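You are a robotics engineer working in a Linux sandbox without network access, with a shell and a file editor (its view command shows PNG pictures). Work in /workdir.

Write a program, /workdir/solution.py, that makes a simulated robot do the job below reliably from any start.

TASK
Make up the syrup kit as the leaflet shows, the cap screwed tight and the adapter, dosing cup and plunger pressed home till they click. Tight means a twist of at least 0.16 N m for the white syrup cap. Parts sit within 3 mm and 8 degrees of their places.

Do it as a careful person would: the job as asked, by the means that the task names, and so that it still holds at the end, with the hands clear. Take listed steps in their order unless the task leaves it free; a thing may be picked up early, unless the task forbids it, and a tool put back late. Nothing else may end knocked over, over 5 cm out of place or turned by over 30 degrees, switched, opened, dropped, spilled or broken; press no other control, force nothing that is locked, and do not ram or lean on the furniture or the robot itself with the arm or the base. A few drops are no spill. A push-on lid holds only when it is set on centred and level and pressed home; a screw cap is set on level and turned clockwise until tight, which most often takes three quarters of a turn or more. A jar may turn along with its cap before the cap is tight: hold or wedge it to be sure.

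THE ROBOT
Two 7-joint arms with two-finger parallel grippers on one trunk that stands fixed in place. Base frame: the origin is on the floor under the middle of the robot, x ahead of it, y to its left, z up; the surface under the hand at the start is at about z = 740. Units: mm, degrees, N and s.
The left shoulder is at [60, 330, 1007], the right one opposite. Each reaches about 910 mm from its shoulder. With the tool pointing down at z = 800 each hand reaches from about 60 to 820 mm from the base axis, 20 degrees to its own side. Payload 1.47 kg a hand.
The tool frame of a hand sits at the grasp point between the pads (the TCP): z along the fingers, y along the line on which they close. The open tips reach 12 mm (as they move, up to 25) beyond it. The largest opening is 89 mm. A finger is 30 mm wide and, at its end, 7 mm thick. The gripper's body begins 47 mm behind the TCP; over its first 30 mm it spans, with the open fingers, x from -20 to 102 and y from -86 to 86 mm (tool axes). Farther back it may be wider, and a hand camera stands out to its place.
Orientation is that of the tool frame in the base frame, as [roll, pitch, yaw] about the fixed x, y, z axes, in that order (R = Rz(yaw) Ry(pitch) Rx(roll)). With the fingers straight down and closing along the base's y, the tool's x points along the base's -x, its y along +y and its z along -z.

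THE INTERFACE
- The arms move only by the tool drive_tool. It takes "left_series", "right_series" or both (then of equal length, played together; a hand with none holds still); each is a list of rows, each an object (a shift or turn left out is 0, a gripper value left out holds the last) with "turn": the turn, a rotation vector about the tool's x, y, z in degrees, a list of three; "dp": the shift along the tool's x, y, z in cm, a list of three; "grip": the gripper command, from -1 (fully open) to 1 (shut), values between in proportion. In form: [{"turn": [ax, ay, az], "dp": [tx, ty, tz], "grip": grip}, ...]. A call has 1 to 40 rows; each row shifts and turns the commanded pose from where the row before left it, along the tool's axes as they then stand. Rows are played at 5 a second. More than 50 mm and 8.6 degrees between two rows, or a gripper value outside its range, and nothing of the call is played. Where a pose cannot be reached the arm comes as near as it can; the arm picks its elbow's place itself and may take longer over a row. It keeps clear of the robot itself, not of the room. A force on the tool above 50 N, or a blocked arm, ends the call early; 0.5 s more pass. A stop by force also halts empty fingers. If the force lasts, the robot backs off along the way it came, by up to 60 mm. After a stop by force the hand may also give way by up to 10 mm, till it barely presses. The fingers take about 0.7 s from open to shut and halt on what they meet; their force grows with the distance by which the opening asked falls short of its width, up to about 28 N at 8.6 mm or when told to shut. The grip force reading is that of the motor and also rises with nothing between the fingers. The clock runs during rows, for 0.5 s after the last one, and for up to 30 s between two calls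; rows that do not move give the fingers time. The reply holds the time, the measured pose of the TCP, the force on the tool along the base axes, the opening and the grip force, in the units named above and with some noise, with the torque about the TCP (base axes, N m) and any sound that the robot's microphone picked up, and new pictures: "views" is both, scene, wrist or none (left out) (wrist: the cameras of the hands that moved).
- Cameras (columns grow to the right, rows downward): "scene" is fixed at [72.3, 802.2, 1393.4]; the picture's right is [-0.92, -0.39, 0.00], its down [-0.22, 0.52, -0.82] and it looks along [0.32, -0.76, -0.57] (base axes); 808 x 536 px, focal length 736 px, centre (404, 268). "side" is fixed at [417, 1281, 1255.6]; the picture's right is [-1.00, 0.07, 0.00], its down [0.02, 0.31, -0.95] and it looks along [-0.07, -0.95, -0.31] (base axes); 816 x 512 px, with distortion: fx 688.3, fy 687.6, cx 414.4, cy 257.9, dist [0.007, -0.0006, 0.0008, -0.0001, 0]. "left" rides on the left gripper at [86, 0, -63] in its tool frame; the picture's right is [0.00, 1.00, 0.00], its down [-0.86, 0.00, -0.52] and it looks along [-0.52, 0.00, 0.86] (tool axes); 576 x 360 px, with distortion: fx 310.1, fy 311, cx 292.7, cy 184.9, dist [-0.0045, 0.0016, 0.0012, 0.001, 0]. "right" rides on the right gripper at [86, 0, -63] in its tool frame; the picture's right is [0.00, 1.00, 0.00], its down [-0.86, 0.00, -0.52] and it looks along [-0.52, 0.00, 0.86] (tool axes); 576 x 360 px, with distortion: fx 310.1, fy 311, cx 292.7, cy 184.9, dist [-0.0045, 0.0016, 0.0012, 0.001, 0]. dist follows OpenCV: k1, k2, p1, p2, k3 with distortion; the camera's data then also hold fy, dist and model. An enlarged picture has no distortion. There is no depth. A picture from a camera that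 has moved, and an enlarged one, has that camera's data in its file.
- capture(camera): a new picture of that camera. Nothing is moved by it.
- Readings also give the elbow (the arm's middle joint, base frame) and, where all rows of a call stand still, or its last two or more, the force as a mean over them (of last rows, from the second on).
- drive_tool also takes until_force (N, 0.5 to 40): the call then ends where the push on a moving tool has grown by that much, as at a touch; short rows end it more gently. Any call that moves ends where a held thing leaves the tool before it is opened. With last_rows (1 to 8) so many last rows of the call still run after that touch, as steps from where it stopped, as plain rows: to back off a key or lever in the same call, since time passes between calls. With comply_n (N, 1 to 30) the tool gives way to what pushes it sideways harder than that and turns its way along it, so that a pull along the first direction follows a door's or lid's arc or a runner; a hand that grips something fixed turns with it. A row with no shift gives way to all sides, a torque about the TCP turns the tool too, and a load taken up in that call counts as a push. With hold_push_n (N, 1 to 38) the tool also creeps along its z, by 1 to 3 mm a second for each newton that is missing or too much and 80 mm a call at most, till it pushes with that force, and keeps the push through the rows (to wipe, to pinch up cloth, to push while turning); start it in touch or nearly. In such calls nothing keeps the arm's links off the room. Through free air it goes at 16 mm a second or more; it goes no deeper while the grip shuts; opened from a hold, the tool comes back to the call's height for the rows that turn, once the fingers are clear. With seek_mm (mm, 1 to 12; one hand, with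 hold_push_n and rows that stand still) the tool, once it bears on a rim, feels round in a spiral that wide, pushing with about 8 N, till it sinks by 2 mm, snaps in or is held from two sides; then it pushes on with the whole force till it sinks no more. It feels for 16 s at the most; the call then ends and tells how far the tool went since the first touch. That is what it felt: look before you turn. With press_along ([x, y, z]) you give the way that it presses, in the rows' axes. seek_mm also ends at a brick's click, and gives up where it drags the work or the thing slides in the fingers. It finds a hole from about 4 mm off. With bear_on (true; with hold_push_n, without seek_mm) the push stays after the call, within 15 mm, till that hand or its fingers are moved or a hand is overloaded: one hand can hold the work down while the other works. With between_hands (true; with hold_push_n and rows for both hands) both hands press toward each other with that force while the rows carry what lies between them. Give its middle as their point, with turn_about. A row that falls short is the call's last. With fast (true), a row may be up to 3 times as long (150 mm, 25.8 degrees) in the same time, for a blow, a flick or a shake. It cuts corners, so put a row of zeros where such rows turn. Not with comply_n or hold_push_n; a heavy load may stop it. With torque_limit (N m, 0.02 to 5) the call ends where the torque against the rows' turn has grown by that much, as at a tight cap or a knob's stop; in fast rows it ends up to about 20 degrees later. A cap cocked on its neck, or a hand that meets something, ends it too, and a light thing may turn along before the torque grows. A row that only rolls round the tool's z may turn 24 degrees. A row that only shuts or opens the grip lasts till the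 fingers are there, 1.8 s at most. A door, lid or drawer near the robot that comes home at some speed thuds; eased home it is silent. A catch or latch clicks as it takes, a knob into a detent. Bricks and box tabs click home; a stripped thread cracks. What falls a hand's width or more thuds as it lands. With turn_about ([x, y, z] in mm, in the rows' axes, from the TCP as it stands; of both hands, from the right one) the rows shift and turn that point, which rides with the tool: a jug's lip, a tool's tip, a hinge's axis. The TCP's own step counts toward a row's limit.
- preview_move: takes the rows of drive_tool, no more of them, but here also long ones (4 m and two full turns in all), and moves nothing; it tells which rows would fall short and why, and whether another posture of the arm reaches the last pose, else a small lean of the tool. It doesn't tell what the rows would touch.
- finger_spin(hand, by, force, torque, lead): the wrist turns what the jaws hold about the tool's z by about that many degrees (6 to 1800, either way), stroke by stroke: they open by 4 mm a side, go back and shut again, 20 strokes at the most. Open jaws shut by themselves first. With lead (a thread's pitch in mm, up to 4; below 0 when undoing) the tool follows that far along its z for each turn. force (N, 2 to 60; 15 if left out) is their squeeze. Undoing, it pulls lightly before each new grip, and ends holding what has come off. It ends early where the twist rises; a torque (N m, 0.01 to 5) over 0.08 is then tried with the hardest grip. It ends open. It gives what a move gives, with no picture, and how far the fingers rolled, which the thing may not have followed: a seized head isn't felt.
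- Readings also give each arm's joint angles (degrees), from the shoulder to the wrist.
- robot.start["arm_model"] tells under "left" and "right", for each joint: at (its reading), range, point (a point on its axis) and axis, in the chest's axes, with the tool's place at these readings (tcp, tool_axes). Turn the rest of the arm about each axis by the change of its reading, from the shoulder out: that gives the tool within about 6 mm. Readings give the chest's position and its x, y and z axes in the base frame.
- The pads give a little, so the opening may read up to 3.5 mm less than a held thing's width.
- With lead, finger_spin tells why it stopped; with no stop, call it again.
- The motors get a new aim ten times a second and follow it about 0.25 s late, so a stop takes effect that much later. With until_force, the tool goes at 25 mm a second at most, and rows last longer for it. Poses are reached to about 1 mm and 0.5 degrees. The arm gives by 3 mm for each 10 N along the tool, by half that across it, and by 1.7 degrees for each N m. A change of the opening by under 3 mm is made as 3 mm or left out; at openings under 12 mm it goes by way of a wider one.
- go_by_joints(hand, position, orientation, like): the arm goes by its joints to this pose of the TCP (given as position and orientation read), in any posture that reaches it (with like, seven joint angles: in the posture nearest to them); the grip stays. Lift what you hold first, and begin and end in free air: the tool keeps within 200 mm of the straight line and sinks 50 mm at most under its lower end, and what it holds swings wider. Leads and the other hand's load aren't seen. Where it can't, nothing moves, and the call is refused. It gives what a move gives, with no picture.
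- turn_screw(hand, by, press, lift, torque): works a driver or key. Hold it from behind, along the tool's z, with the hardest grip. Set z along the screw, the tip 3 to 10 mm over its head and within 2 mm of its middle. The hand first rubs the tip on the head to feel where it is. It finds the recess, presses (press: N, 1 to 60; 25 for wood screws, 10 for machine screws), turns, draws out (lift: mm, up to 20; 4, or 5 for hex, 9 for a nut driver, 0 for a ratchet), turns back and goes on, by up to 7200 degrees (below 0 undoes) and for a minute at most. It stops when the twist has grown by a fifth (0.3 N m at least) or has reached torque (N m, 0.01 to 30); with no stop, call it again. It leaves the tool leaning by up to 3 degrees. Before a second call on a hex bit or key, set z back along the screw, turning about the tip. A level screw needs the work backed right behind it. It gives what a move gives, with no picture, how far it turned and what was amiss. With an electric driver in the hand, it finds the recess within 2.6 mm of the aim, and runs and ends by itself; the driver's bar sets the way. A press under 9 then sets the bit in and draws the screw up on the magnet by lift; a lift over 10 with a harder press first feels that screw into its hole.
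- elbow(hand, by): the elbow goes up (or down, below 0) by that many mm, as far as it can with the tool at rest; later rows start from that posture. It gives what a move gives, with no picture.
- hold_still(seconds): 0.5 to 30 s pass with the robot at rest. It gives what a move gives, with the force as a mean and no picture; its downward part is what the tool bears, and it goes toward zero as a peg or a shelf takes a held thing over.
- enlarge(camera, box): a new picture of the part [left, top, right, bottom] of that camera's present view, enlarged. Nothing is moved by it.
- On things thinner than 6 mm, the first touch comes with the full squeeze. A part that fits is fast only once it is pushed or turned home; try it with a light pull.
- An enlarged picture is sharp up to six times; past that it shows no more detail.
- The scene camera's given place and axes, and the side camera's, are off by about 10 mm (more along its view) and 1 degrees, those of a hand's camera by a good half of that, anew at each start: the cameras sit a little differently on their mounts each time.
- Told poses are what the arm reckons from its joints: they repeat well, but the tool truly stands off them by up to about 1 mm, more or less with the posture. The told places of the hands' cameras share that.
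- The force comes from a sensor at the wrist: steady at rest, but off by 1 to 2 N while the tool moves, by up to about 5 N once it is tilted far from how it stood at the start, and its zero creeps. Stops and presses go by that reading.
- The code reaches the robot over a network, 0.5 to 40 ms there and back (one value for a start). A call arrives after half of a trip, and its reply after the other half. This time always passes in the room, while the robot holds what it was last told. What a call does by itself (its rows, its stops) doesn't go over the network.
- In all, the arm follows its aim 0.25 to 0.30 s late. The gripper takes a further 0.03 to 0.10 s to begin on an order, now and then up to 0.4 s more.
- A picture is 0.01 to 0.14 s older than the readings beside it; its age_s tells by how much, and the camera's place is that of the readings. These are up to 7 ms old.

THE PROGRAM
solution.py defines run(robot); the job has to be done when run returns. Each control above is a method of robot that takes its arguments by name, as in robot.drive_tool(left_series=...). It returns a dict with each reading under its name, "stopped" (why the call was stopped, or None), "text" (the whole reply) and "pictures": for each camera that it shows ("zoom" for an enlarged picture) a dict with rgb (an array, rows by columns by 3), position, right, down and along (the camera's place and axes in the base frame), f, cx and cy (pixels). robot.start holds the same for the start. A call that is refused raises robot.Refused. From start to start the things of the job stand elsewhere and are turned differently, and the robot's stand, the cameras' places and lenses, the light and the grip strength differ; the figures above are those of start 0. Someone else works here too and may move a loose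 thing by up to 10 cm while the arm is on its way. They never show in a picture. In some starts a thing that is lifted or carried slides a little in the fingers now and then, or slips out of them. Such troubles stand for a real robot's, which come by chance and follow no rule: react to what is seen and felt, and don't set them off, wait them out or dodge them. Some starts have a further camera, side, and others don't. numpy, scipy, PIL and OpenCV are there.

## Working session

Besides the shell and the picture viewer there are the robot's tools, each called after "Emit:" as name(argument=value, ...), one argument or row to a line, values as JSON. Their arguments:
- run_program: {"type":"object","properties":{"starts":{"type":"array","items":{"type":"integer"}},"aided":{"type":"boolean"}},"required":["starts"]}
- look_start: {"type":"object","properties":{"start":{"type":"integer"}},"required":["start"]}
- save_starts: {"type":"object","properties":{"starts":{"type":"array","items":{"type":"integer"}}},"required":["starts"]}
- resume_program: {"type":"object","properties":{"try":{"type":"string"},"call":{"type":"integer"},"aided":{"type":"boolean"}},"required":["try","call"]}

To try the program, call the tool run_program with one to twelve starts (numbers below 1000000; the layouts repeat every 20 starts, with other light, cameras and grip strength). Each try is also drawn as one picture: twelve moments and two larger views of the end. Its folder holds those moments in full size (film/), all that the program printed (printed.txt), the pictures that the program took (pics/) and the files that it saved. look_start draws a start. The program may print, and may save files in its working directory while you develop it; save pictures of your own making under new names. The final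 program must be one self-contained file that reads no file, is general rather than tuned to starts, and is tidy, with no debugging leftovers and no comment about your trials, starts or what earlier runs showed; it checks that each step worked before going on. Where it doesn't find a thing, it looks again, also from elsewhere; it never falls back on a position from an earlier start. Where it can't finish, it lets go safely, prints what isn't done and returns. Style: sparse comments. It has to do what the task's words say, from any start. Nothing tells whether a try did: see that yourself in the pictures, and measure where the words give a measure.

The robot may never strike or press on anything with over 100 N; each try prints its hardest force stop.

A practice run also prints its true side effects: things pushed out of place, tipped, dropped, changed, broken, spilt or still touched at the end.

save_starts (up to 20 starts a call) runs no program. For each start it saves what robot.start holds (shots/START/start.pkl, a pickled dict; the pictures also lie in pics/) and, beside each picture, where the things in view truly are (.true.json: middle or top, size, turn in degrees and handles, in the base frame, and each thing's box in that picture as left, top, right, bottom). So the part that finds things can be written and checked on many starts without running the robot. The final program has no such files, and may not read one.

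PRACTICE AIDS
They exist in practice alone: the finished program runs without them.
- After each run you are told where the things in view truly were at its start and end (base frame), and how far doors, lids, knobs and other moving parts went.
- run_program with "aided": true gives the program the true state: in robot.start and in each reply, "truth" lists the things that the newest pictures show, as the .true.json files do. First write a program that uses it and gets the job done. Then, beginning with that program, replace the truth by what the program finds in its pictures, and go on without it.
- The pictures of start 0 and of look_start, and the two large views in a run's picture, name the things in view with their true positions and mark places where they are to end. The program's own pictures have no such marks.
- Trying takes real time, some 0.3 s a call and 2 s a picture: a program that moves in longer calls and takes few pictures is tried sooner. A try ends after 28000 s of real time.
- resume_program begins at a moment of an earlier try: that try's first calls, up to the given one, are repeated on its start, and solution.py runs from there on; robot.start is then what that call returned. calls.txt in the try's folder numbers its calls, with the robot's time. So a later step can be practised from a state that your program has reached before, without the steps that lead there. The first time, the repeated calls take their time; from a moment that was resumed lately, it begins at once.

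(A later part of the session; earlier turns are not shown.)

```bash
cd /workdir; cat dev/p2_vision.py
```

```text
# ---------------------------------------------------------------- pictures

CAMERA_PLACE = np.array([86.0, 0.0, -63.0])
CAMERA_AXES = np.array([[0, 1, 0], [-0.8555, 0, -0.5178], [-0.5178, 0, 0.8555]]).T
CAMERA_FOCAL, CAMERA_CENTRE, CAMERA_SIZE = 310.5, np.array([292.7, 184.9]), np.array([576, 360])


class View:
    """A picture and its camera. mount is the camera's shift and turn off its told place; screen: spheres in the way."""

    def __init__(self, picture, mount, screen):
        self.shade = np.log(picture['rgb'].astype(np.float32) + 10)
        self.size = np.array(self.shade.shape[1::-1])
        self.told = np.array(picture['position'], float), np.array([picture[k] for k in ('right', 'down', 'along')]).T
        self.focal = np.array([picture['f'], picture.get('fy', picture['f'])])
        self.centre = np.array([picture['cx'], picture['cy']]) - 0.5
        self.screen = screen
        self.remount(mount)

    def remount(self, mount):
        self.eye, self.axes = self.told[0] + self.told[1] @ mount[:3], self.told[1] @ rot(mount[3:])

    def project(self, points):
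        local = (points - self.eye) @ self.axes
        return self.centre + self.focal * local[..., :2] / np.maximum(local[..., 2:], 1)

    def onto(self, pixels, z):
        """Where the pixels' rays meet the level z."""
        flat = (np.asarray(pixels, float) - self.centre) / self.focal
        rays = np.concatenate([flat, np.ones_like(flat[..., :1])], -1) @ self.axes.T
        return self.eye + rays * (z - self.eye[2]) / np.minimum(rays[..., 2:], -1e-3)

    def scale(self, point):
        """Pixels to a millimetre at that point."""
        return self.focal[0] / max((point - self.eye) @ self.axes[:, 2], 20)

    def shows(self, points):
        pixels = self.project(points)
        return np.all((pixels >= 3) & (pixels < self.size - 3), -1) & ~screened(self.eye, points, self.screen)


def screened(eye, points, spheres):
    """Which points the spheres hide from the eye."""
    rays, centres = points - eye, spheres[:, :3] - eye
    along = np.clip(unit(rays) @ centres.T, 0, np.linalg.norm(rays, axis=-1, keepdims=True))
    return ((centres ** 2).sum(-1) - 2 * along * (unit(rays) @ centres.T) + along ** 2 < spheres[:, 3] ** 2).any(-1)


def sample(image, pixels):
    flat = pixels.reshape(-1, 2).astype(np.float32)
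    padded = np.resize(flat, (len(flat) // 1024 + 1, 1024, 2))
    values = cv2.remap(image, padded, None, cv2.INTER_LINEAR, borderMode=cv2.BORDER_REPLICATE)
    return values.reshape(-1, *image.shape[2:])[:len(flat)].reshape(pixels.shape[:-1] + image.shape[2:])


def blur(image, sigma):
    return cv2.GaussianBlur(image, (0, 0), sigma)


def chroma(shade):
    return shade[..., ::2] - shade[..., 1:2]


def scan(view, outlines, plane, span, cell):
    """Slides each outline over a plane (a pose) by up to span; returns its best score and the shift that gives it."""
    origin, axes = plane
    eye = (view.eye - origin) @ axes
    marks = []
    for outline in outlines:
        ends = (np.stack([outline[:, 0], outline[:, 0] + 0.1 * outline[:, 1]]) - origin) @ axes
        start, end = (eye + (ends - eye) * eye[2] / (eye[2] - ends[..., 2:]))[..., :2]
        bearing = np.round(np.arctan2(*(end - start).T[::-1]) * 8 / np.pi) % 8
        marks.append(np.column_stack([bearing, np.round(start / cell)]).astype(int))
    steps = np.ceil(np.broadcast_to(span, 2) / cell).astype(int)
    low, high = np.vstack(marks)[:, 1:].min(0) - 2, np.vstack(marks)[:, 1:].max(0) + 3
    ranges = [np.arange(a - n, b + n) * cell for a, b, n in zip(low, high, steps)]
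    pixels = view.project(origin + np.stack(np.meshgrid(*ranges, indexing='ij'), -1) @ axes[:, :2].T)
    flat = sample(blur(view.shade, max(0.5, 0.4 * cell * view.scale(origin))), pixels)
    du, dv = np.gradient(blur(flat, 0.8) - blur(flat, 3), axis=(0, 1))
    slopes = np.array([np.linalg.norm(dv * np.cos(t) - du * np.sin(t), axis=-1) for t in np.arange(8) * np.pi / 8])
    edges = slopes / (slopes + 1.5 * np.roll(slopes, 4, 0) + 0.02)
    edges = np.where(np.all((pixels > 2) & (pixels < view.size - 2), -1), edges, 0.2).astype(np.float32)
    found = []
    for mark in marks:
        total = np.zeros(2 * steps + 1, np.float32)
        for k, i, j in mark - [0, *low]:
            total += edges[k, i:i + total.shape[0], j:j + total.shape[1]]
        best = np.array(np.unravel_index(total.argmax(), total.shape))
        found.append((float(total.max()) / (len(mark) + 8), axes[:, :2] @ ((best - steps) * cell)))
    return found


def find_edges(view, outline, reach):
    """For each outline point: its pixel, its normal, and how far along that an edge lies (pixels; nan for none)."""
    pixels = view.project(outline[:, 0])
    along = unit(view.project(outline[:, 0] + 0.1 * outline[:, 1]) - pixels)
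    normals = along[:, ::-1] * [1, -1]
    offsets = np.arange(-np.ceil(reach) - 4, np.ceil(reach) + 4.1, 0.5)
    spots = pixels[:, None] + offsets[:, None] * normals[:, None]
    profile = np.mean([sample(view.shade, spots + k * along[:, None]) for k in (-2, -1, 0, 1, 2)], 0)
    slope = np.linalg.norm(2 * ndimage.gaussian_filter1d(profile, 2, axis=1, order=1, mode='nearest'), axis=-1)
    faint = np.clip(3 * np.percentile(slope, 25), 0.008, 0.03)
    before, peak, after = slope[:, :-2], slope[:, 1:-1], slope[:, 2:]
    merit = np.where((peak > faint) & (peak >= before) & (peak > after), peak ** 0.3, 0)
    merit *= np.exp(-0.5 * (offsets[1:-1] / reach) ** 2) * (np.abs(offsets[1:-1]) <= reach)
    best = np.arange(len(merit)), merit.argmax(1)
    between = 0.25 * (after - before)[best] / np.maximum((2 * peak - before - after)[best], 1e-6)
    return pixels, normals, np.where(merit[best] > 0, offsets[1:-1][best[1]] + between, np.nan)


def fit(outline_at, pose, views, spread, reach, frame=np.eye(3), slack=0.3):
    """Moves a pose till its outline lies on edges; returns it and the share of the outline that found its edge.

    spread: the shifts and turns to be expected, in the frame's axes. slack: how far the views may disagree.
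    """
    weight = 1 / np.maximum([*spread, *[slack * (len(views) > 1)] * 2 * len(views)], 1e-4) ** 2
    moved = np.zeros(len(weight))
    for reach in (reach, reach, reach / 2, reach / 3, reach / 5):
        rows, misses, grain = [], [], []
        for view, own in zip(views, 6 + np.arange(2 * len(views)).reshape(-1, 2)):
            outline = outline_at((pose[0] + view.axes[:, :2] @ moved[own], pose[1]), view)
            if len(outline) < 12:
                continue
            points, scale = outline[:, 0], view.scale(outline[:, 0].mean(0))
            pixels, normals, offsets = find_edges(view, outline, max(reach * scale, 2.0))
            motions = [*frame.T, *(np.radians(np.cross(axis, points - pose[0])) for axis in frame.T), *view.axes.T[:2]]
            rows.append(np.zeros((len(points), len(weight))))
            for column, motion in zip([*range(6), *own], motions):
                rows[-1][:, column] = ((view.project(points + motion / 100) - pixels) * normals).sum(-1) * 100 / scale
            misses.append(np.nan_to_num(offsets / scale, nan=1e3))
            grain.append(np.full(len(points), max(0.22, 0.7 / scale)))
        if not rows:
            return pose, 0.0
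        rows, misses, grain = np.vstack(rows), np.concatenate(misses), np.concatenate(grain)
        width, step = np.maximum(reach / 3, 0.7 * grain), np.zeros(len(weight))
        for _ in range(6):
            trust = 40 * len(views) / len(rows) / width ** 2 / (1 + ((misses - rows @ step) / width) ** 2) ** 2
            step = np.linalg.solve(rows.T * trust @ rows + np.diag(weight), rows.T * trust @ misses - weight * moved)
        moved += step
        pose = pose[0] + frame @ step[:3], rot(frame @ step[3:6]) @ pose[1]
    return pose, float(np.mean(np.abs(misses - rows @ step) < grain))
```

```bash
cd /workdir; cat dev/p3_things.py
```

```text
# ---------------------------------------------------------------- the things on the table

class Thing:
    """Something of known shape, made of boxes, with an outline to know it by. Its pose is None till it is found."""

    def __init__(self, name, marks, boxes):
        self.name, self.marks, self.boxes, self.pose = name, marks, boxes, None

    def point(self, local, pose=None):
        origin, axes = pose or self.pose
        return origin + np.asarray(local, float) @ axes.T

    def distance(self, points):
        local = (points - self.pose[0]) @ self.pose[1]
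        return np.min([box_distance(local, *box) for box in self.boxes], 0)

    def hulls(self):
        return [self.point(lattice(*zip(*box))) for box in self.boxes]

    def edges(self, eye):
        return self.marks

    def likeness(self, pose, view):
        return 1.0

    def outline(self, pose, eye):
        outline = self.edges((eye - pose[0]) @ pose[1]) @ pose[1].T
        outline[:, 0] += pose[0]
        return outline


class Part(Thing):
    """A round part. Its origin is the middle of its top; profile has rows of a radius and a depth below that.

    marks are further rings: a radius, a depth and the way they face (outward, upward). bore shows through a clear wall.
    """

    def __init__(self, name, profile, marks, tint, grasp, side_grasp, bore=()):
        super().__init__(name, marks, None)
        self.radii, self.depths = np.array(profile, float).T
        self.height, self.radius = self.depths[-1], self.radii.max()
        self.tint, self.grasp, self.side_grasp, self.bore = np.array(tint), grasp, side_grasp, bore
        faces = np.vstack([[0, 1], unit(np.column_stack([np.diff(self.depths), np.diff(self.radii)])), [0, -1]])
        corners = [(r, d, faces[i], faces[i + 1]) for i, (r, d) in enumerate(profile)]
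        corners += [(r, d, face, face) for r, d, face in marks]
        rims, normals, sharp = [], [], []
        for r, d, above, below in corners:
            rims.append(ring(-d * UP, r, int(np.clip(3.5 * r, 10, 56))))
            outward = unit(rims[-1][:, 0] * LEVEL)
            normals.append(np.stack([outward * face[0] + UP * face[1] for face in (above, below)], 1))
            sharp += [not 0.8 < np.dot(above, below) < 1] * len(outward)
        self.rims, self.normals, self.sharp = np.vstack(rims), np.vstack(normals), np.array(sharp)

    def distance(self, points):
        local = (points - self.pose[0]) @ self.pose[1]
        flat = np.stack([np.hypot(local[..., 0], local[..., 1]), -local[..., 2]], -1)
        return np.min([box_distance(flat, (-99, d0), (max(r0, r1), d1)) for r0, r1, d0, d1 in self.stages()], 0)

    def stages(self):
        return [s for s in zip(self.radii, self.radii[1:], self.depths, self.depths[1:]) if s[3] > s[2]]

    def hulls(self):
        return [self.point(self.rims[:, 0])]

    def spheres(self):
        """Rows of x, y, z and radius that roughly fill the part."""
        depths = np.linspace(min(self.height / 2, 8), self.height - min(self.height / 2, 8), int(self.height / 10))
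        return np.column_stack([-np.outer(depths, UP), np.interp(depths, self.depths, self.radii) + 2])

    def drop(self, axis):
        """How far the origin lies above the lowest point when the part leans along axis."""
        return float(np.max(self.depths * axis[2] + self.radii * np.hypot(axis[0], axis[1])))

    def width(self, start, end):
        return 2 * np.interp(np.linspace(start, end, 30), self.depths, self.radii).max()

    def holds(self, level):
        """Ways to take the part as it stands or lies: the fingers' slant to its axis, its pose in the tool frame, its width."""
        lean = angle(self.pose[1][:, 2], UP)
        if 45 < lean < 125:
            depth, middle = self.side_grasp, self.point(-self.side_grasp * UP)
            bite = min(middle[2] - level(middle) - 3, 17)
            ways = [(lean - tilt, 0, share * bite - 15.5 * abs(np.sin(np.radians(tilt))), self.width(depth - 7, depth))
                    for tilt in (45, 35, 22, 0, -25)[:5 if self.height > 15 else 4] for share in (1, 0.6)]
        elif lean <= 45:
            depth = self.grasp
            ways = [(slant, 9 if slant else 0, 0, self.width(0, depth)) for slant in (0, 17, 34)]
        else:
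            depth = max(self.height - 10, 8)
            ways = [(slant, -9, 0, self.width(depth, self.height)) for slant in (135, 155)]
        for slant, along_tips, past_axis, width in ways:
            for side in (1, -1) if slant else (1,):
                axes = rot([0, side * slant, 0]) @ downward(0)
                origin = [side * along_tips, 0, finger_reach(width)] - axes @ [-side * past_axis, 0, -depth]
                yield slant, (origin, axes), width

    def likeness(self, pose, view):
        """How well the colour at that pose agrees with the part's own."""
        depths = np.linspace(0.5, self.height / 2, 5)
        inside = np.vstack([ring(-d * UP, 0.7 * np.interp(d, self.depths, self.radii), 12)[:, 0] for d in depths])
        points = self.point(inside, pose)
        if view.shows(points).sum() < 5:
            return 0.0
        misses = np.linalg.norm(chroma(sample(view.shade, view.project(points[view.shows(points)]))) - self.tint, axis=-1)
        return float(np.clip(1.7 - np.percentile(misses, 30) / 0.35, 0, 1))

    def edges(self, eye):
        def flanks(stages):
            for r0, r1, d0, d1 in stages:
                cosine = (r0 - (r1 - r0) / (d1 - d0) * (eye[2] + d0)) / max(np.hypot(eye[0], eye[1]), 1e-6)
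                for side in (1, -1) if abs(cosine) < 0.97 and d1 - d0 > 2.2 else ():
                    outward = heading(azimuth(eye) + side * np.degrees(np.arccos(cosine)))
                    count = int((d1 - d0) * length(unit(eye) * LEVEL) / (2 if self.bore else 1.2)) + 1
                    yield line(r0 * outward - d0 * UP, r1 * outward - d1 * UP, count)

        facing = (self.normals * (eye - self.rims[:, :1])).sum(-1) > 0
        outline = np.vstack([self.rims[np.where(self.sharp, facing.any(1), facing[:, 0] != facing[:, 1])], *flanks(self.stages())])
        points, rays = outline[:, :1], eye - outline[:, :1]
        depths = np.concatenate([self.depths[:-1] + 0.01, np.linspace(0, self.height, 30)])
        shares = (-depths - points[..., 2]) / np.where(rays[..., 2], rays[..., 2], 1e-9)
        away = np.linalg.norm((points + shares[..., None] * rays)[..., :2], axis=-1)
        hidden = ((shares > 0.002) & (away < np.interp(depths, self.depths, self.radii) - 0.08)).any(1)
        return np.vstack([outline[~hidden], *flanks(self.bore)])


Seat = namedtuple('Seat', 'base mouth depth enough')


class Room:
    BIG_HOLE, SMALL_HOLE, PLUNGER_STAND = [-22.05, 0, 0], [34.07, 0, 0], [-40, -175, 80]

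    def __init__(self):
        self.wall = -545.0
        self.board = Thing('board', rectangle((-150, -330), (150, 330), 8), [((-150, -330, -8), (150, 330, 0))])
        self.stands = Thing('stands', None, [((-56, y - 16, 0), (-24, y + 16, 26)) for y in (-175, -120)])
        self.holder = Thing('holder', np.vstack([rectangle((-52.07, -28), (52.07, 28), 4), ring(self.BIG_HOLE, 20.65, 48),
                                                 ring(self.SMALL_HOLE, 8.18, 24)]), [((-52, -28, -36), (52, 28, 0))])
        self.leaflet = Thing('leaflet', np.vstack([rectangle((38, 15), (165, 85), 5), ring([73, 50, 0], 24, 30)]),
                             [((-215, -10, -120), (215, 300, 3))])
        top, side, far_side = (0, 1), (1, 0), (-1, 0)
        self.bottle = Part('bottle', [(12.47, 0), (12.47, 17.5), (17.2, 23.5), (20.1, 33), (20.1, 92.2), (18.3, 94)],
                           [(9.35, 0, top), *((20.1, d, side) for d in (35.5, 43.9, 77.5))], (0.25, -0.1), 16, 55)
        self.adapter = Part('adapter', [(12.05, 0), (12.05, 1.8), (9.05, 1.8), (9.05, 11.2), (7.8, 12.6)], [(2.15, 0, top)],
                            (-0.5, -0.05), 4, 7)
        self.cap = Part('cap', [(14.85, 0), (15.9, 1.15), (15.9, 20)], [(16.1, 2.3, side)], (0, 0), 12, 10)
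        self.cup = Part('cup', [(18, 0), (18, 20.3)], [(18, -1, far_side), *((18, d, side) for d in (5, 10, 15))],
                        (0, 0), 9, 10)
        self.barrel = Part('barrel', [(13, 0), (13, 2), (7.6, 2), (7.6, 66.8), (5.2, 70), (2, 70), (2, 76)],
                           [(6.3, 0, top)], (0, 0), 8, 35, bore=[(6.3, 6.3, 6, 66)])
        self.plunger = Part('plunger', [(9.05, 0), (9.05, 2), (5.25, 2), (5.25, 73), (6, 73), (6, 78), (4.5, 80)], [],
                            (0.35, 0.65), 8, 32)
        self.parts = [self.bottle, self.adapter, self.cap, self.cup, self.barrel, self.plunger]
        self.seats = {self.bottle: Seat(self.holder, self.BIG_HOLE, 32, 20),
                      self.adapter: Seat(self.bottle, [0, 0, 0], 10.8, 6),
                      self.cap: Seat(self.adapter, [0, 0, 0], 16.3, 7),
                      self.cup: Seat(self.cap, [0, 0, 0], 20.3, 10),
                      self.barrel: Seat(self.holder, self.SMALL_HOLE, 32, 16),
                      self.plunger: Seat(self.barrel, [0, 0, 0], 65, 40)}
        self.kit, self.clicks = [self.holder], 0

    def over_seat(self, part, depth):
        """The part's pose when its lower end is that deep in its seat."""
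        seat = self.seats[part]
        return seat.base.point(seat.mouth) + (part.height - depth) * UP, np.eye(3)

    def shift_kit(self, thing, pose):
        """Sets a thing's pose; where it belongs to the kit, the rest of that goes along."""
        if thing in self.kit:
            moved = pose if thing is self.holder else (self.holder.pose[0] + pose[0] - thing.pose[0], self.holder.pose[1])
            for member in self.kit[::-1]:
                member.pose = compose(moved, relative(self.holder.pose, member.pose))
        thing.pose = pose

    def things(self, ignore=()):
        things = [self.board, self.stands, self.holder, self.leaflet, *self.parts]
        return [thing for thing in things if thing.pose and thing not in ignore]

    def distance(self, points, ignore=()):
        """To the table, the wall on the right, the robot's stand and the things found so far."""
        bounds = [points[..., 2] - TABLE_Z, points[..., 1] - self.wall, box_distance(points, (-300, -420, 0), (130, 420, 880))]
        return np.min(bounds + [thing.distance(points) for thing in self.things(ignore)], 0)

    def level(self, point):
        """The height of the board or the table under a point."""
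        return BOARD_Z if self.board.distance(np.array([point[0], point[1], BOARD_Z - 1])) < 0 else TABLE_Z

    def seen(self, thing):
        """A function that gives what a view shows of the thing's outline at a pose."""
        def outline_at(pose, view):
            outline = thing.outline(pose, view.eye)
            outline = outline[view.shows(outline[:, 0])]
            path = outline[:, :1] + np.geomspace(1.5, 200, 24)[:, None] * unit(view.eye - outline[:, :1])
            for other in self.things([thing, self.board, self.leaflet]):
                carried = thing is self.holder and other in self.kit
                clear = (other.distance(thing.point((path - pose[0]) @ pose[1]) if carried else path) > -0.3).all(1)
                outline, path = outline[clear], path[clear]
            return outline
        return outline_at

    def search(self, thing, view, poses, span, cell, spread, tries=3, frame=np.eye(3)):
        """Tries the poses, shifted by up to span along the frame's x and y, and fits the best; returns it and its merit."""
        outline_at = self.seen(thing)
        outlines = [thing.outline(pose, view.eye) if span > 60 else outline_at(pose, view) for pose in poses]
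        choices = [(pose, outline) for pose, outline in zip(poses, outlines) if len(outline) >= 12]
        if not choices:
            return None, 0.0
        middle = np.vstack([outline[:, 0] for _, outline in choices]).mean(0)
        found = scan(view, [outline for _, outline in choices], (middle, frame), span, cell)
        results = []
        for i in np.argsort([-score for score, _ in found])[:tries]:
            pose = choices[i][0]
            pose, support = fit(outline_at, (pose[0] + found[i][1], pose[1]), [view], spread, 2.5 * cell, frame)
            shown = len(outline_at(pose, view)) / len(thing.outline(pose, view.eye))
            results.append((pose, support * min(1.0, shown / 0.5) * thing.likeness(pose, view)))
        return max(results, key=lambda result: result[1])

    def measure(self, thing, views, tilt):
        """The pose of a thing near where it was, and its support. tilt: how far it may lean unexpectedly."""
        middle, spread = np.vstack(thing.hulls()).mean(0), [5, 5, 2, tilt, tilt, 3 * (thing is self.holder)]
        turns = range(-12, 13, 2) if 45 < angle(thing.pose[1][:, 2], UP) < 135 else [0]
        poses = [compose((middle, rot(turn * UP)), (thing.pose[0] - middle, thing.pose[1])) for turn in turns]
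        found = [self.search(thing, view, poses, 12, 0.5, spread) for view in views]
        fits = [fit(self.seen(thing), pose, views, spread, 1.2) for pose, _ in found if pose]
        return max(fits, key=lambda result: result[1], default=(None, 0))

    def measure_held(self, part, view, tool, hold):
        """The pose in the tool frame of a part that may have slid or swung between the fingers, and its merit."""
        found = []
        for swings, span, spread in ([0], 2, [1, 0.5, 1, 1, 2, 1]), (range(-24, 25, 3), 10, [4, 1, 6, 3, 5, 3]):
            poses = [compose(tool, compose((PADS, rot([0, swing, 0])), (hold[0] - PADS, hold[1]))) for swing in swings]
            found.append(self.search(part, view, poses, span, 0.4, spread, 4, tool[1]))
        pose, merit = found[found[1][1] > found[0][1] + 0.12]
        return pose and relative(tool, pose), merit

    def find_flat(self, thing, view):
        """Looks for the board, the holder or the leaflet in a wide picture: anywhere, or round where it was."""
        middle, yaws, slope, cell = {
            self.board: ([470, 0, BOARD_Z], np.arange(-14, 15, 2), 0, 5.0),
            self.holder: ([470, 0, HOLDER_Z], np.arange(0, 360, 6), 0, 2.5),
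            self.leaflet: ([700, 0, TABLE_Z], np.arange(-125, -54, 3), 62, 2.5)}[thing]
        middle, span = (thing.pose[0], 130) if thing.pose else (np.array(middle, float), 400)
        poses = [(middle, rot([0, 0, yaw]) @ rot([slope, 0, 0])) for yaw in yaws]
        return self.search(thing, view, poses, span, cell, [9, 9, 4, 0.5, 0.5, 4], 5)

    def find_part(self, part, view, spot):
        """Looks for a part round the place where a spot on the table is seen; returns a pose for each way it may rest."""
        size, found = np.hypot(part.height / 2, part.radius), []
        level = HOLDER_Z if self.holder.distance(spot + 20 * UP) < -4 else self.level(spot)
        for leans in [0], [17, 34], [86], [180]:
            poses = []
            for lean in leans if part.height < 50 or leans == [86] or part is self.bottle and leans == [0] else ():
                for yaw in np.linspace(0, 360, int(3 * size * np.sin(np.radians(lean))) + 1, endpoint=False):
                    axis = rot([0, 0, yaw]) @ rot([0, lean, 0]) @ UP
                    middle = view.onto(view.project(spot), level + part.drop(axis) - axis[2] * part.height / 2)
                    poses.append((middle + axis * part.height / 2, upright(axis)))
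            found.append(self.search(part, view, poses, 14 + 0.5 * size, 1.0, [5, 5, 3, 8, 8, 0]))
        return [(pose, merit) for pose, merit in found if pose]

    def spots(self, view, known):
        """Places on the table where something stands out that is none of the known things, the clearest first."""
        ground = cv2.medianBlur(np.clip(view.shade * 45, 0, 255).astype(np.uint8), 55) / np.float32(45)
        change = blur(view.shade, 1.2) - blur(ground, 1.2)
        light = change.mean(-1)
        odd = np.linalg.norm(chroma(change), axis=-1) + 0.25 * np.maximum(light, 0) + 0.3 * np.maximum(-light - 0.35, 0)
        places = view.onto(np.stack(np.meshgrid(*map(np.arange, view.size)), -1), BOARD_Z + 8)
        free = (box_distance((places - self.board.pose[0]) @ self.board.pose[1], (-178, -440, -99), (260, 440, 99)) < 0)
        free = free.astype(np.uint8)
        for hull in [hull for thing in known for hull in thing.hulls()]:
            if ((hull - view.eye) @ view.axes[:, 2]).min() > 20:
                cv2.fillConvexPoly(free, cv2.convexHull(view.project(hull).astype(np.int32)), 0)
        for *centre, radius in view.screen:
            cv2.circle(free, view.project(np.array(centre)).astype(int).tolist(), int(1.4 * radius * view.scale(centre)), 0, -1)
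        odd = cv2.morphologyEx(np.minimum(odd, 0.4) * cv2.erode(free, np.ones((5, 5))), cv2.MORPH_OPEN, np.ones((4, 4)))
        odd = blur(odd, 4)
        peaks = (odd == ndimage.maximum_filter(odd, 17)) & (odd > 0.03)
        return places[peaks][np.argsort(-odd[peaks])]
```

```bash
cd /workdir; cat dev/p4_arm.py dev/p5_look.py
```

```text
# ---------------------------------------------------------------- moving

class Arm:
    def __init__(self, robot, hand, room):
        self.robot, self.hand, self.room = robot, hand, room
        self.chain = Chain(robot.start, hand)
        self.mount = np.zeros(6)
        self.reply = robot.start
        self.part = self.hold = self.other = None
        centres, radii = self.chain.spheres(self.joints, gripper_spheres(FULL_OPENING))
        room.wall = min(room.wall, (centres[0, :, 1] - radii).min() - 15)

    def reading(self, name):
        return np.array(self.reply[f'{self.hand}_{name}'], float)

    @property
    def pose(self):
        return self.reading('position'), Rotation.from_euler('xyz', self.reading('orientation'), degrees=True).as_matrix()

    @property
    def joints(self):
        return self.reading('joint angles')

    @property
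    def opening(self):
        return float(self.reading('width'))

    @property
    def load(self):
        """Spheres, in the tool frame, for the part in the hand."""
        return placed(self.hold, self.part.spheres()) if self.part else np.zeros((0, 4))

    def call(self, control, **arguments):
        """Calls one of the robot's controls; returns whether something stopped it."""
        self.reply = self.other.reply = getattr(self.robot, control)(**arguments)
        self.room.clicks += any(re.match('heard.*(snap|click)', row) for row in self.reply['text'].splitlines())
        if self.part and (self.opening < 3 or 'left the tool' in (self.reply['stopped'] or '')):
            lost, self.part = self.part, None
            raise Trouble(f'the {lost.name} slipped out of the fingers')
        return bool(self.reply['stopped'])

    def play(self, rows, **options):
        return self.call('drive_tool', **{self.hand + '_series': rows}, **options)

    def move(self, position, rotation=None, step=25.0, turn=8.0, **options):
        """A straight move from the measured pose."""
        here = self.pose
        goal = np.array(position, float), here[1] if rotation is None else rotation
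        shift, spin = goal[0] - here[0], rotvec(here[1].T @ goal[1])
        count = int(np.clip(np.ceil(max(length(shift) / step, length(spin) / turn)), 1, 40))
        return self.play([{'dp': (shift @ blend(here, goal, i / count)[1] / count / 10).tolist(),
                           'turn': (spin / count).tolist()} for i in range(count)], **options)

    def shift(self, by, **options):
        return self.move(self.pose[0] + by, **options)

    def settle(self, goal, rotation, point, within=0.2):
        """Brings a point that rides with the tool to the goal, correcting what the arm misses."""
        for _ in range(4):
            far = length(compose(self.pose, (point, rotation))[0] - goal) > 3
            if self.move(goal - rotation @ point, rotation, step=8, **({'until_force': 6} if far else {})):
                raise Trouble(f'the {self.hand} hand met something')
            miss = length(compose(self.pose, (point, rotation))[0] - goal)
            if miss < within:
                break
        if miss > 2:
            raise Trouble(f'the {self.hand} hand fell short')

    def can_move(self, by, margin=10):
        position, R = self.pose
        joints, reached = self.chain.inverse(position + np.outer([0.33, 0.67, 1], by), R, [self.joints] * 3)
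        return reached.all() and self.clearance(joints).min() > min(margin, self.clearance(self.joints)[0] - 1)

    def bear(self, force, spot):
        """Pushes down with that force, making up for the arm's drift so as to stay over the spot."""
        position, R = self.pose
        felt, outward = self.reading('force'), unit((position - self.chain.points[0]) * LEVEL)
        slide = (spot - position + 0.15 * felt) * LEVEL - 0.2 * (force - max(felt[2], 0)) * outward
        self.play([{'dp': (slide @ R / 30).tolist()}] * 3 + [{}] * 2, hold_push_n=force, bear_on=True)

    def ease_off(self):
        force = max(self.reading('force')[2], 0)
        self.shift(force * (0.3 * UP + 0.2 * unit((self.pose[0] - self.chain.points[0]) * LEVEL)), step=3)

    def grip(self, opening):
        self.play([{'grip': float(np.clip(1 - 2 * opening / FULL_OPENING, -1, 1))}])
        return self.opening

    def rest(self, seconds=0.5):
        """Lets the arm come to rest; returns the mean force."""
        self.call('hold_still', seconds=seconds)
        return self.reading('force')

    def screen(self, with_load=True):
        """Spheres, in the base frame, for the fingers and what they hold."""
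        spheres = gripper_spheres(self.opening) + [0, 0, 0, 1.5]
        return placed(self.pose, np.vstack([spheres[spheres[:, 0] < 20], self.load[:None if with_load else 0]]))

    def pixels(self, points):
        """Where points lie in the camera's full picture, and how deep."""
        position, R = self.pose
        axes = R @ CAMERA_AXES
        local = (np.atleast_2d(points) - position - R @ CAMERA_PLACE - axes @ self.mount[:3]) @ axes @ rot(self.mount[3:])
        depth = np.maximum(local[:, 2:], 1)
        return CAMERA_CENTRE + CAMERA_FOCAL * local[:, :2] / depth, depth

    def view(self, picture, with_load=True):
        """The camera is taken to ride on the tool as that is read, so that pictures and moves agree."""
        axes = np.array([picture[k] for k in ('right', 'down', 'along')]).T
        place = self.pose[0] + axes @ CAMERA_AXES.T @ CAMERA_PLACE
        return View({**picture, 'position': place}, self.mount, self.screen(with_load))

    def picture(self):
        self.rest()
        return self.view(self.robot.capture(camera=self.hand)['pictures'][self.hand])

    def close_up(self, points, margin, with_load=True):
        """An enlarged picture that takes in the points, with a margin (mm) around them."""
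        pixels, depth = self.pixels(points)
        half = np.ptp(pixels, axis=0) / 2 + CAMERA_FOCAL * margin / depth.min()
        half = CAMERA_SIZE * np.clip((half / CAMERA_SIZE).max(), 1 / 12, 0.48)
        middle = np.clip((pixels.min(0) + pixels.max(0)) / 2, half, CAMERA_SIZE - half)
        box = [int(round(v)) for v in (*(middle - half), *(middle + half))]
        return self.view(self.robot.enlarge(camera=self.hand, box=box)['pictures']['zoom'], with_load)

    def clearance(self, joints, opening=None, ignore=()):
        """For each posture, the least gap to the room and the other arm.

        With an opening given, it is for a plan: the hand is taken to be empty and the other arm parked.
        """
        planned = opening is not None
        hand = gripper_spheres(opening) if planned else np.vstack([gripper_spheres(self.opening), self.load])
        centres, radii = self.chain.spheres(joints, hand)
        gaps = self.room.distance(centres, ignore) - radii - np.where(radii > 30, 12, 0)
        others, sizes = self.other.chain.spheres(PARKED if planned else self.other.joints, gripper_spheres(FULL_OPENING))
        big, large = radii > 8.5, sizes > 7.5
        between = np.linalg.norm(centres[:, big, None] - others[0, large], axis=-1) - sizes[large]
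        gaps[:, big] = np.minimum(gaps[:, big], between.min(-1) - radii[big] - 35)
        return gaps.min(1)

    def postures(self, positions, rotations):
        """Elbow-up postures for a batch of poses, and which of them are reached."""
        positions = np.atleast_2d(positions)
        rotations = np.broadcast_to(rotations, (len(positions), 3, 3))
        way = positions - 200 * rotations[:, :, 2] - self.chain.points[0]
        bearing = np.degrees(np.arctan2(way[:, 1], way[:, 0]))
        yaw = np.degrees(np.arctan2(-rotations[:, 0, 1], rotations[:, 1, 1])) + 180
        joints, reached = np.tile([0.0, 0, 0, 110, 0, 65, 0], (len(positions), 1)), np.zeros(len(positions), bool)
        joints[:, 0] = -self.chain.side * bearing
        joints[:, 6] = (self.chain.side * (yaw - bearing) + 180) % 360 - 180
        for wrist in (0, 70, -70):
            left = np.flatnonzero(~reached & (np.linalg.norm(way, axis=1) < 780))
            if len(left):
                found, good = self.chain.inverse(positions[left], rotations[left], joints[left] + [0, 0, 0, 0, wrist, 0, 0])
                good &= (np.abs(found[:, 4]) < 120) & (found[:, 5] > -50) & (found[:, 5] < 130) & (found[:, 3] > 25)
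                joints[left[good]], reached[left[good]] = found[good], True
        return joints, reached

    def route(self, goal):
        """Postures that lead to the goal, as low as they can while keeping clear of things."""
        here = self.joints
        seeds = np.linspace(here, goal, int(np.abs(goal - here)[:6].max() / 35) + 2)
        tcp, tool = self.chain.forward(seeds)[:2]
        ways = [[goal]] if len(seeds) == 2 else []
        for rise, back in ((0, 0), (50, 0), (120, 30), (200, 80), (280, 140)):
            lifted = tcp + back * unit((self.chain.points[0] - tcp) * LEVEL)
            lifted[:, 2] = np.maximum(tcp[:, 2], max(tcp[[0, -1], 2].min() + rise, tcp[[0, -1], 2].max() if rise else 0))
            vias, reached = self.chain.inverse(lifted, tool, seeds)
            needed = reached & (np.linalg.norm(lifted - tcp, axis=1) > 15)
            ways.append([via if lift else seed for i, (via, seed, lift) in enumerate(zip(vias, seeds, needed))
                         if lift or 0 < i < len(seeds) - 1] + [goal])
        ways += [[np.append(via[:6], roll), goal] for via in (RAISED, PARKED) for roll in (here[6], goal[6])]
        ends = self.clearance(np.array([here, goal])) - 2
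        for margin in (30, 12):
            for way in ways:
                path = np.vstack([np.linspace(a, b, int(np.abs(b - a).max() / 3) + 2) for a, b in zip([here] + way, way)])
                gone = np.linalg.norm(self.chain.forward(path)[0][:, None] - tcp[[0, -1]], axis=-1)
                if (self.clearance(path) >= np.minimum(margin, (ends + np.maximum(gone - 60, 0) / 10).min(1))).all():
                    return way
        raise Trouble(f'no free way for the {self.hand} arm')

    def travel(self, goal, pose=None):
        """Goes by the joints to a posture; pose is the exact pose that the posture stands for."""
        for via in self.route(goal):
            start, count = self.joints, int(np.abs(via - self.joints)[:6].max() / 50) + 1
            for i in range(1, count + 1):
                joints = start + (via - start) * i / count
                exact = pose and via is goal and i == count
                self.step_to(joints, pose if exact else tuple(v[0] for v in self.chain.forward(joints)[:2]))

    def step_to(self, joints, pose):
        try:
            stopped = self.call('go_by_joints', hand=self.hand, position=pose[0].tolist(), like=joints.tolist(),
                                orientation=Rotation.from_matrix(pose[1]).as_euler('xyz', degrees=True).tolist())
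        except self.robot.Refused:
            stopped = np.abs(joints - self.joints).max() > 120 or self.move(*pose)
        if stopped or length(self.pose[0] - pose[0]) > 6:
            raise Trouble(f'the {self.hand} arm did not get to its goal')

    def go(self, position, rotation):
        joints, reached = self.postures(position, rotation)
        if not reached[0]:
            raise Trouble(f'a pose is out of the {self.hand} arm\'s reach')
        self.travel(joints[0], (position, rotation))

    def park(self):
        if np.abs(self.joints - PARKED).max() > 8:
            self.travel(PARKED)


def viewpoint(target, yaw, tilt, distance, aside=(0, 0)):
    """The tool's pose from which its camera sees the target at that distance."""
    R = downward(yaw, tilt)
    return target - distance * R @ CAMERA_AXES @ unit([*aside, 1]) - R @ CAMERA_PLACE, R


# ---------------------------------------------------------------- finding things

class Surveyor:
    """Keeps the room's picture of where things are up to date."""

    def __init__(self, room, arms):
        self.room, self.arms = room, arms
        self.ready, self.rounds = False, 0

    def lookouts(self):
        """Takes each arm to places from which it overlooks the table, other ones in each round."""
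        middle = self.room.board.pose[0] * [1, 0.6, 0] if self.room.board.pose else np.array([480.0, 0, 0])
        swing, out = ((0, 0), (20, 30), (-20, -60), (-8, 70))[self.rounds % 4]
        self.rounds += 1
        for arm in self.arms:
            arm.other.park()
            arm.grip(FULL_OPENING)
            for x, y, yaw, tilt in (-120, 200, 180, 22), (80, 160, 0, 38):
                R = downward(yaw + swing * arm.chain.side, tilt)
                try:
                    arm.go(middle + [x, (y + out) * arm.chain.side, 1200] - R @ CAMERA_PLACE, R)
                except Trouble:
                    continue
                yield arm

    def find_fixtures(self):
        room, views = self.room, []
        best = {room.board: (None, 0.72), room.holder: (None, 0.55), room.leaflet: (None, 0.6)}
        while not all(pose for pose, _ in best.values()):
            if len(views) > 12:
                raise Trouble('the board, the holder or the leaflet was not found')
            for arm in self.lookouts():
                views.append((arm, arm.picture()))
                for thing in best:
                    best[thing] = max(best[thing], room.find_flat(thing, views[-1][1]), key=lambda found: found[1])
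            for thing in best:
                thing.pose = best[thing][0]
            room.stands.pose = room.board.pose
        for arm in self.arms:
            self.calibrate(arm)
        for arm, view in views:
            view.remount(arm.mount)
        for thing in room.board, room.leaflet:
            self.refit(thing, [view for _, view in views], 14)
        room.stands.pose, self.ready, self.rounds = room.board.pose, True, 0

    def refit(self, thing, views, reach):
        outline_at = self.room.seen(thing)
        views = [view for view in views if len(outline_at(thing.pose, view)) > 0.4 * len(thing.marks)]
        if views:
            thing.pose = fit(outline_at, thing.pose, views, [9, 9, 2, 0.1, 0.1, 2], reach)[0]

    def calibrate(self, arm):
        """Works out how the camera sits on the hand from close looks at the holder from all sides."""
        room, holder = self.room, self.room.holder
        corners, views, seen = holder.marks[::6, 0], [], []
        arm.other.park()
        behind = azimuth(arm.chain.points[0] - holder.pose[0])
        for yaw, tilt, distance, aside in ((-130, 0, 260, 0), (-50, 15, 230, 0.3), (30, 5, 300, -0.3), (130, 20, 230, 0)):
            poses = [viewpoint(holder.pose[0], behind + yaw * share, tilt + more, distance, (aside, -0.1))
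                     for more in (0, -15, 15) for share in (1, 0.8, 1.2, 0.5)]
            joints, reached = arm.postures(*map(np.array, zip(*poses)))
            for i in np.flatnonzero(reached & (arm.clearance(joints) > 25))[:1]:
                arm.travel(joints[i], poses[i])
                arm.rest()
                view = arm.close_up(holder.hulls()[0], 22)
                pose, merit = room.search(holder, view, [holder.pose], 28, 1.2, [5, 5, 6, 1, 1, 3])
                if merit > 0.55:
                    views.append(view)
                    seen.append(view.project(holder.point(corners, pose)))
        start = np.concatenate([np.zeros(6), holder.pose[0][:2], [HOLDER_Z, azimuth(holder.pose[1][:, 0])]])

        def misses(x):
            points = holder.point(corners, (x[6:9], rot(x[9] * UP)))
            for view in views:
                view.remount(x[:6])
            return np.concatenate([(view.project(points) - pixels).ravel() / view.scale(x[6:9]) for view, pixels in zip(views, seen)]
                                  + [(x - start) / [5, 5, 5, 0.6, 0.6, 0.6, 10, 10, 1, 3]])

        result = least_squares(misses, start)
        if len(views) < 3 or np.std(result.fun) > 0.5:
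            raise Trouble(f'the looks of the {arm.hand} camera at the holder do not agree')
        arm.mount, holder.pose = result.x[:6], (result.x[6:9], rot(result.x[9] * UP))

    def find_holder(self, arm):
        """Looks for the holder in all that the camera sees; returns whether it was found."""
        room = self.room
        pose, merit = room.find_flat(room.holder, arm.picture())
        if merit > 0.4:
            view = arm.close_up(room.holder.point(room.holder.marks[:, 0], pose), 12)
            pose, merit = room.search(room.holder, view, [pose], 8, 1.0, [5, 5, 1, 0.1, 0.1, 3])
        if merit > 0.6:
            room.shift_kit(room.holder, pose)
        return merit > 0.6

    def survey(self, parts):
        raise NotImplementedError

    def look(self, arm, thing, tilt):
        """Measures a thing near the hand, from two places where there is room."""
        room, views = self.room, []
        points = np.vstack(thing.hulls())
        points = points[points[:, 2] > points[:, 2].max() - 35]
        aside = -50 * unit(arm.pose[1][:, 0] * LEVEL)
        if not arm.can_move(aside):
            aside = 45 * UP
        for shift in [None, aside, -aside] if arm.can_move(aside) else [None]:
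            if shift is not None:
                arm.shift(shift)
            if len(views) < 2:
                arm.rest()
                views.append(arm.close_up(points, 12))
        pose, support = room.measure(thing, views, tilt)
        if support < 0.45:
            raise Trouble(f'the {thing.name} is not where it was')
        room.shift_kit(thing, pose)
        return support

    def look_in_hand(self, arm, part):
        """The part's pose in the tool frame; None where it isn't made out."""
        arm.rest()
        view = arm.close_up(part.point(part.rims[:, 0], compose(arm.pose, arm.hold)), 7, with_load=False)
        hold, merit = self.room.measure_held(part, view, arm.pose, arm.hold)
        return hold if merit > 0.33 else None
```

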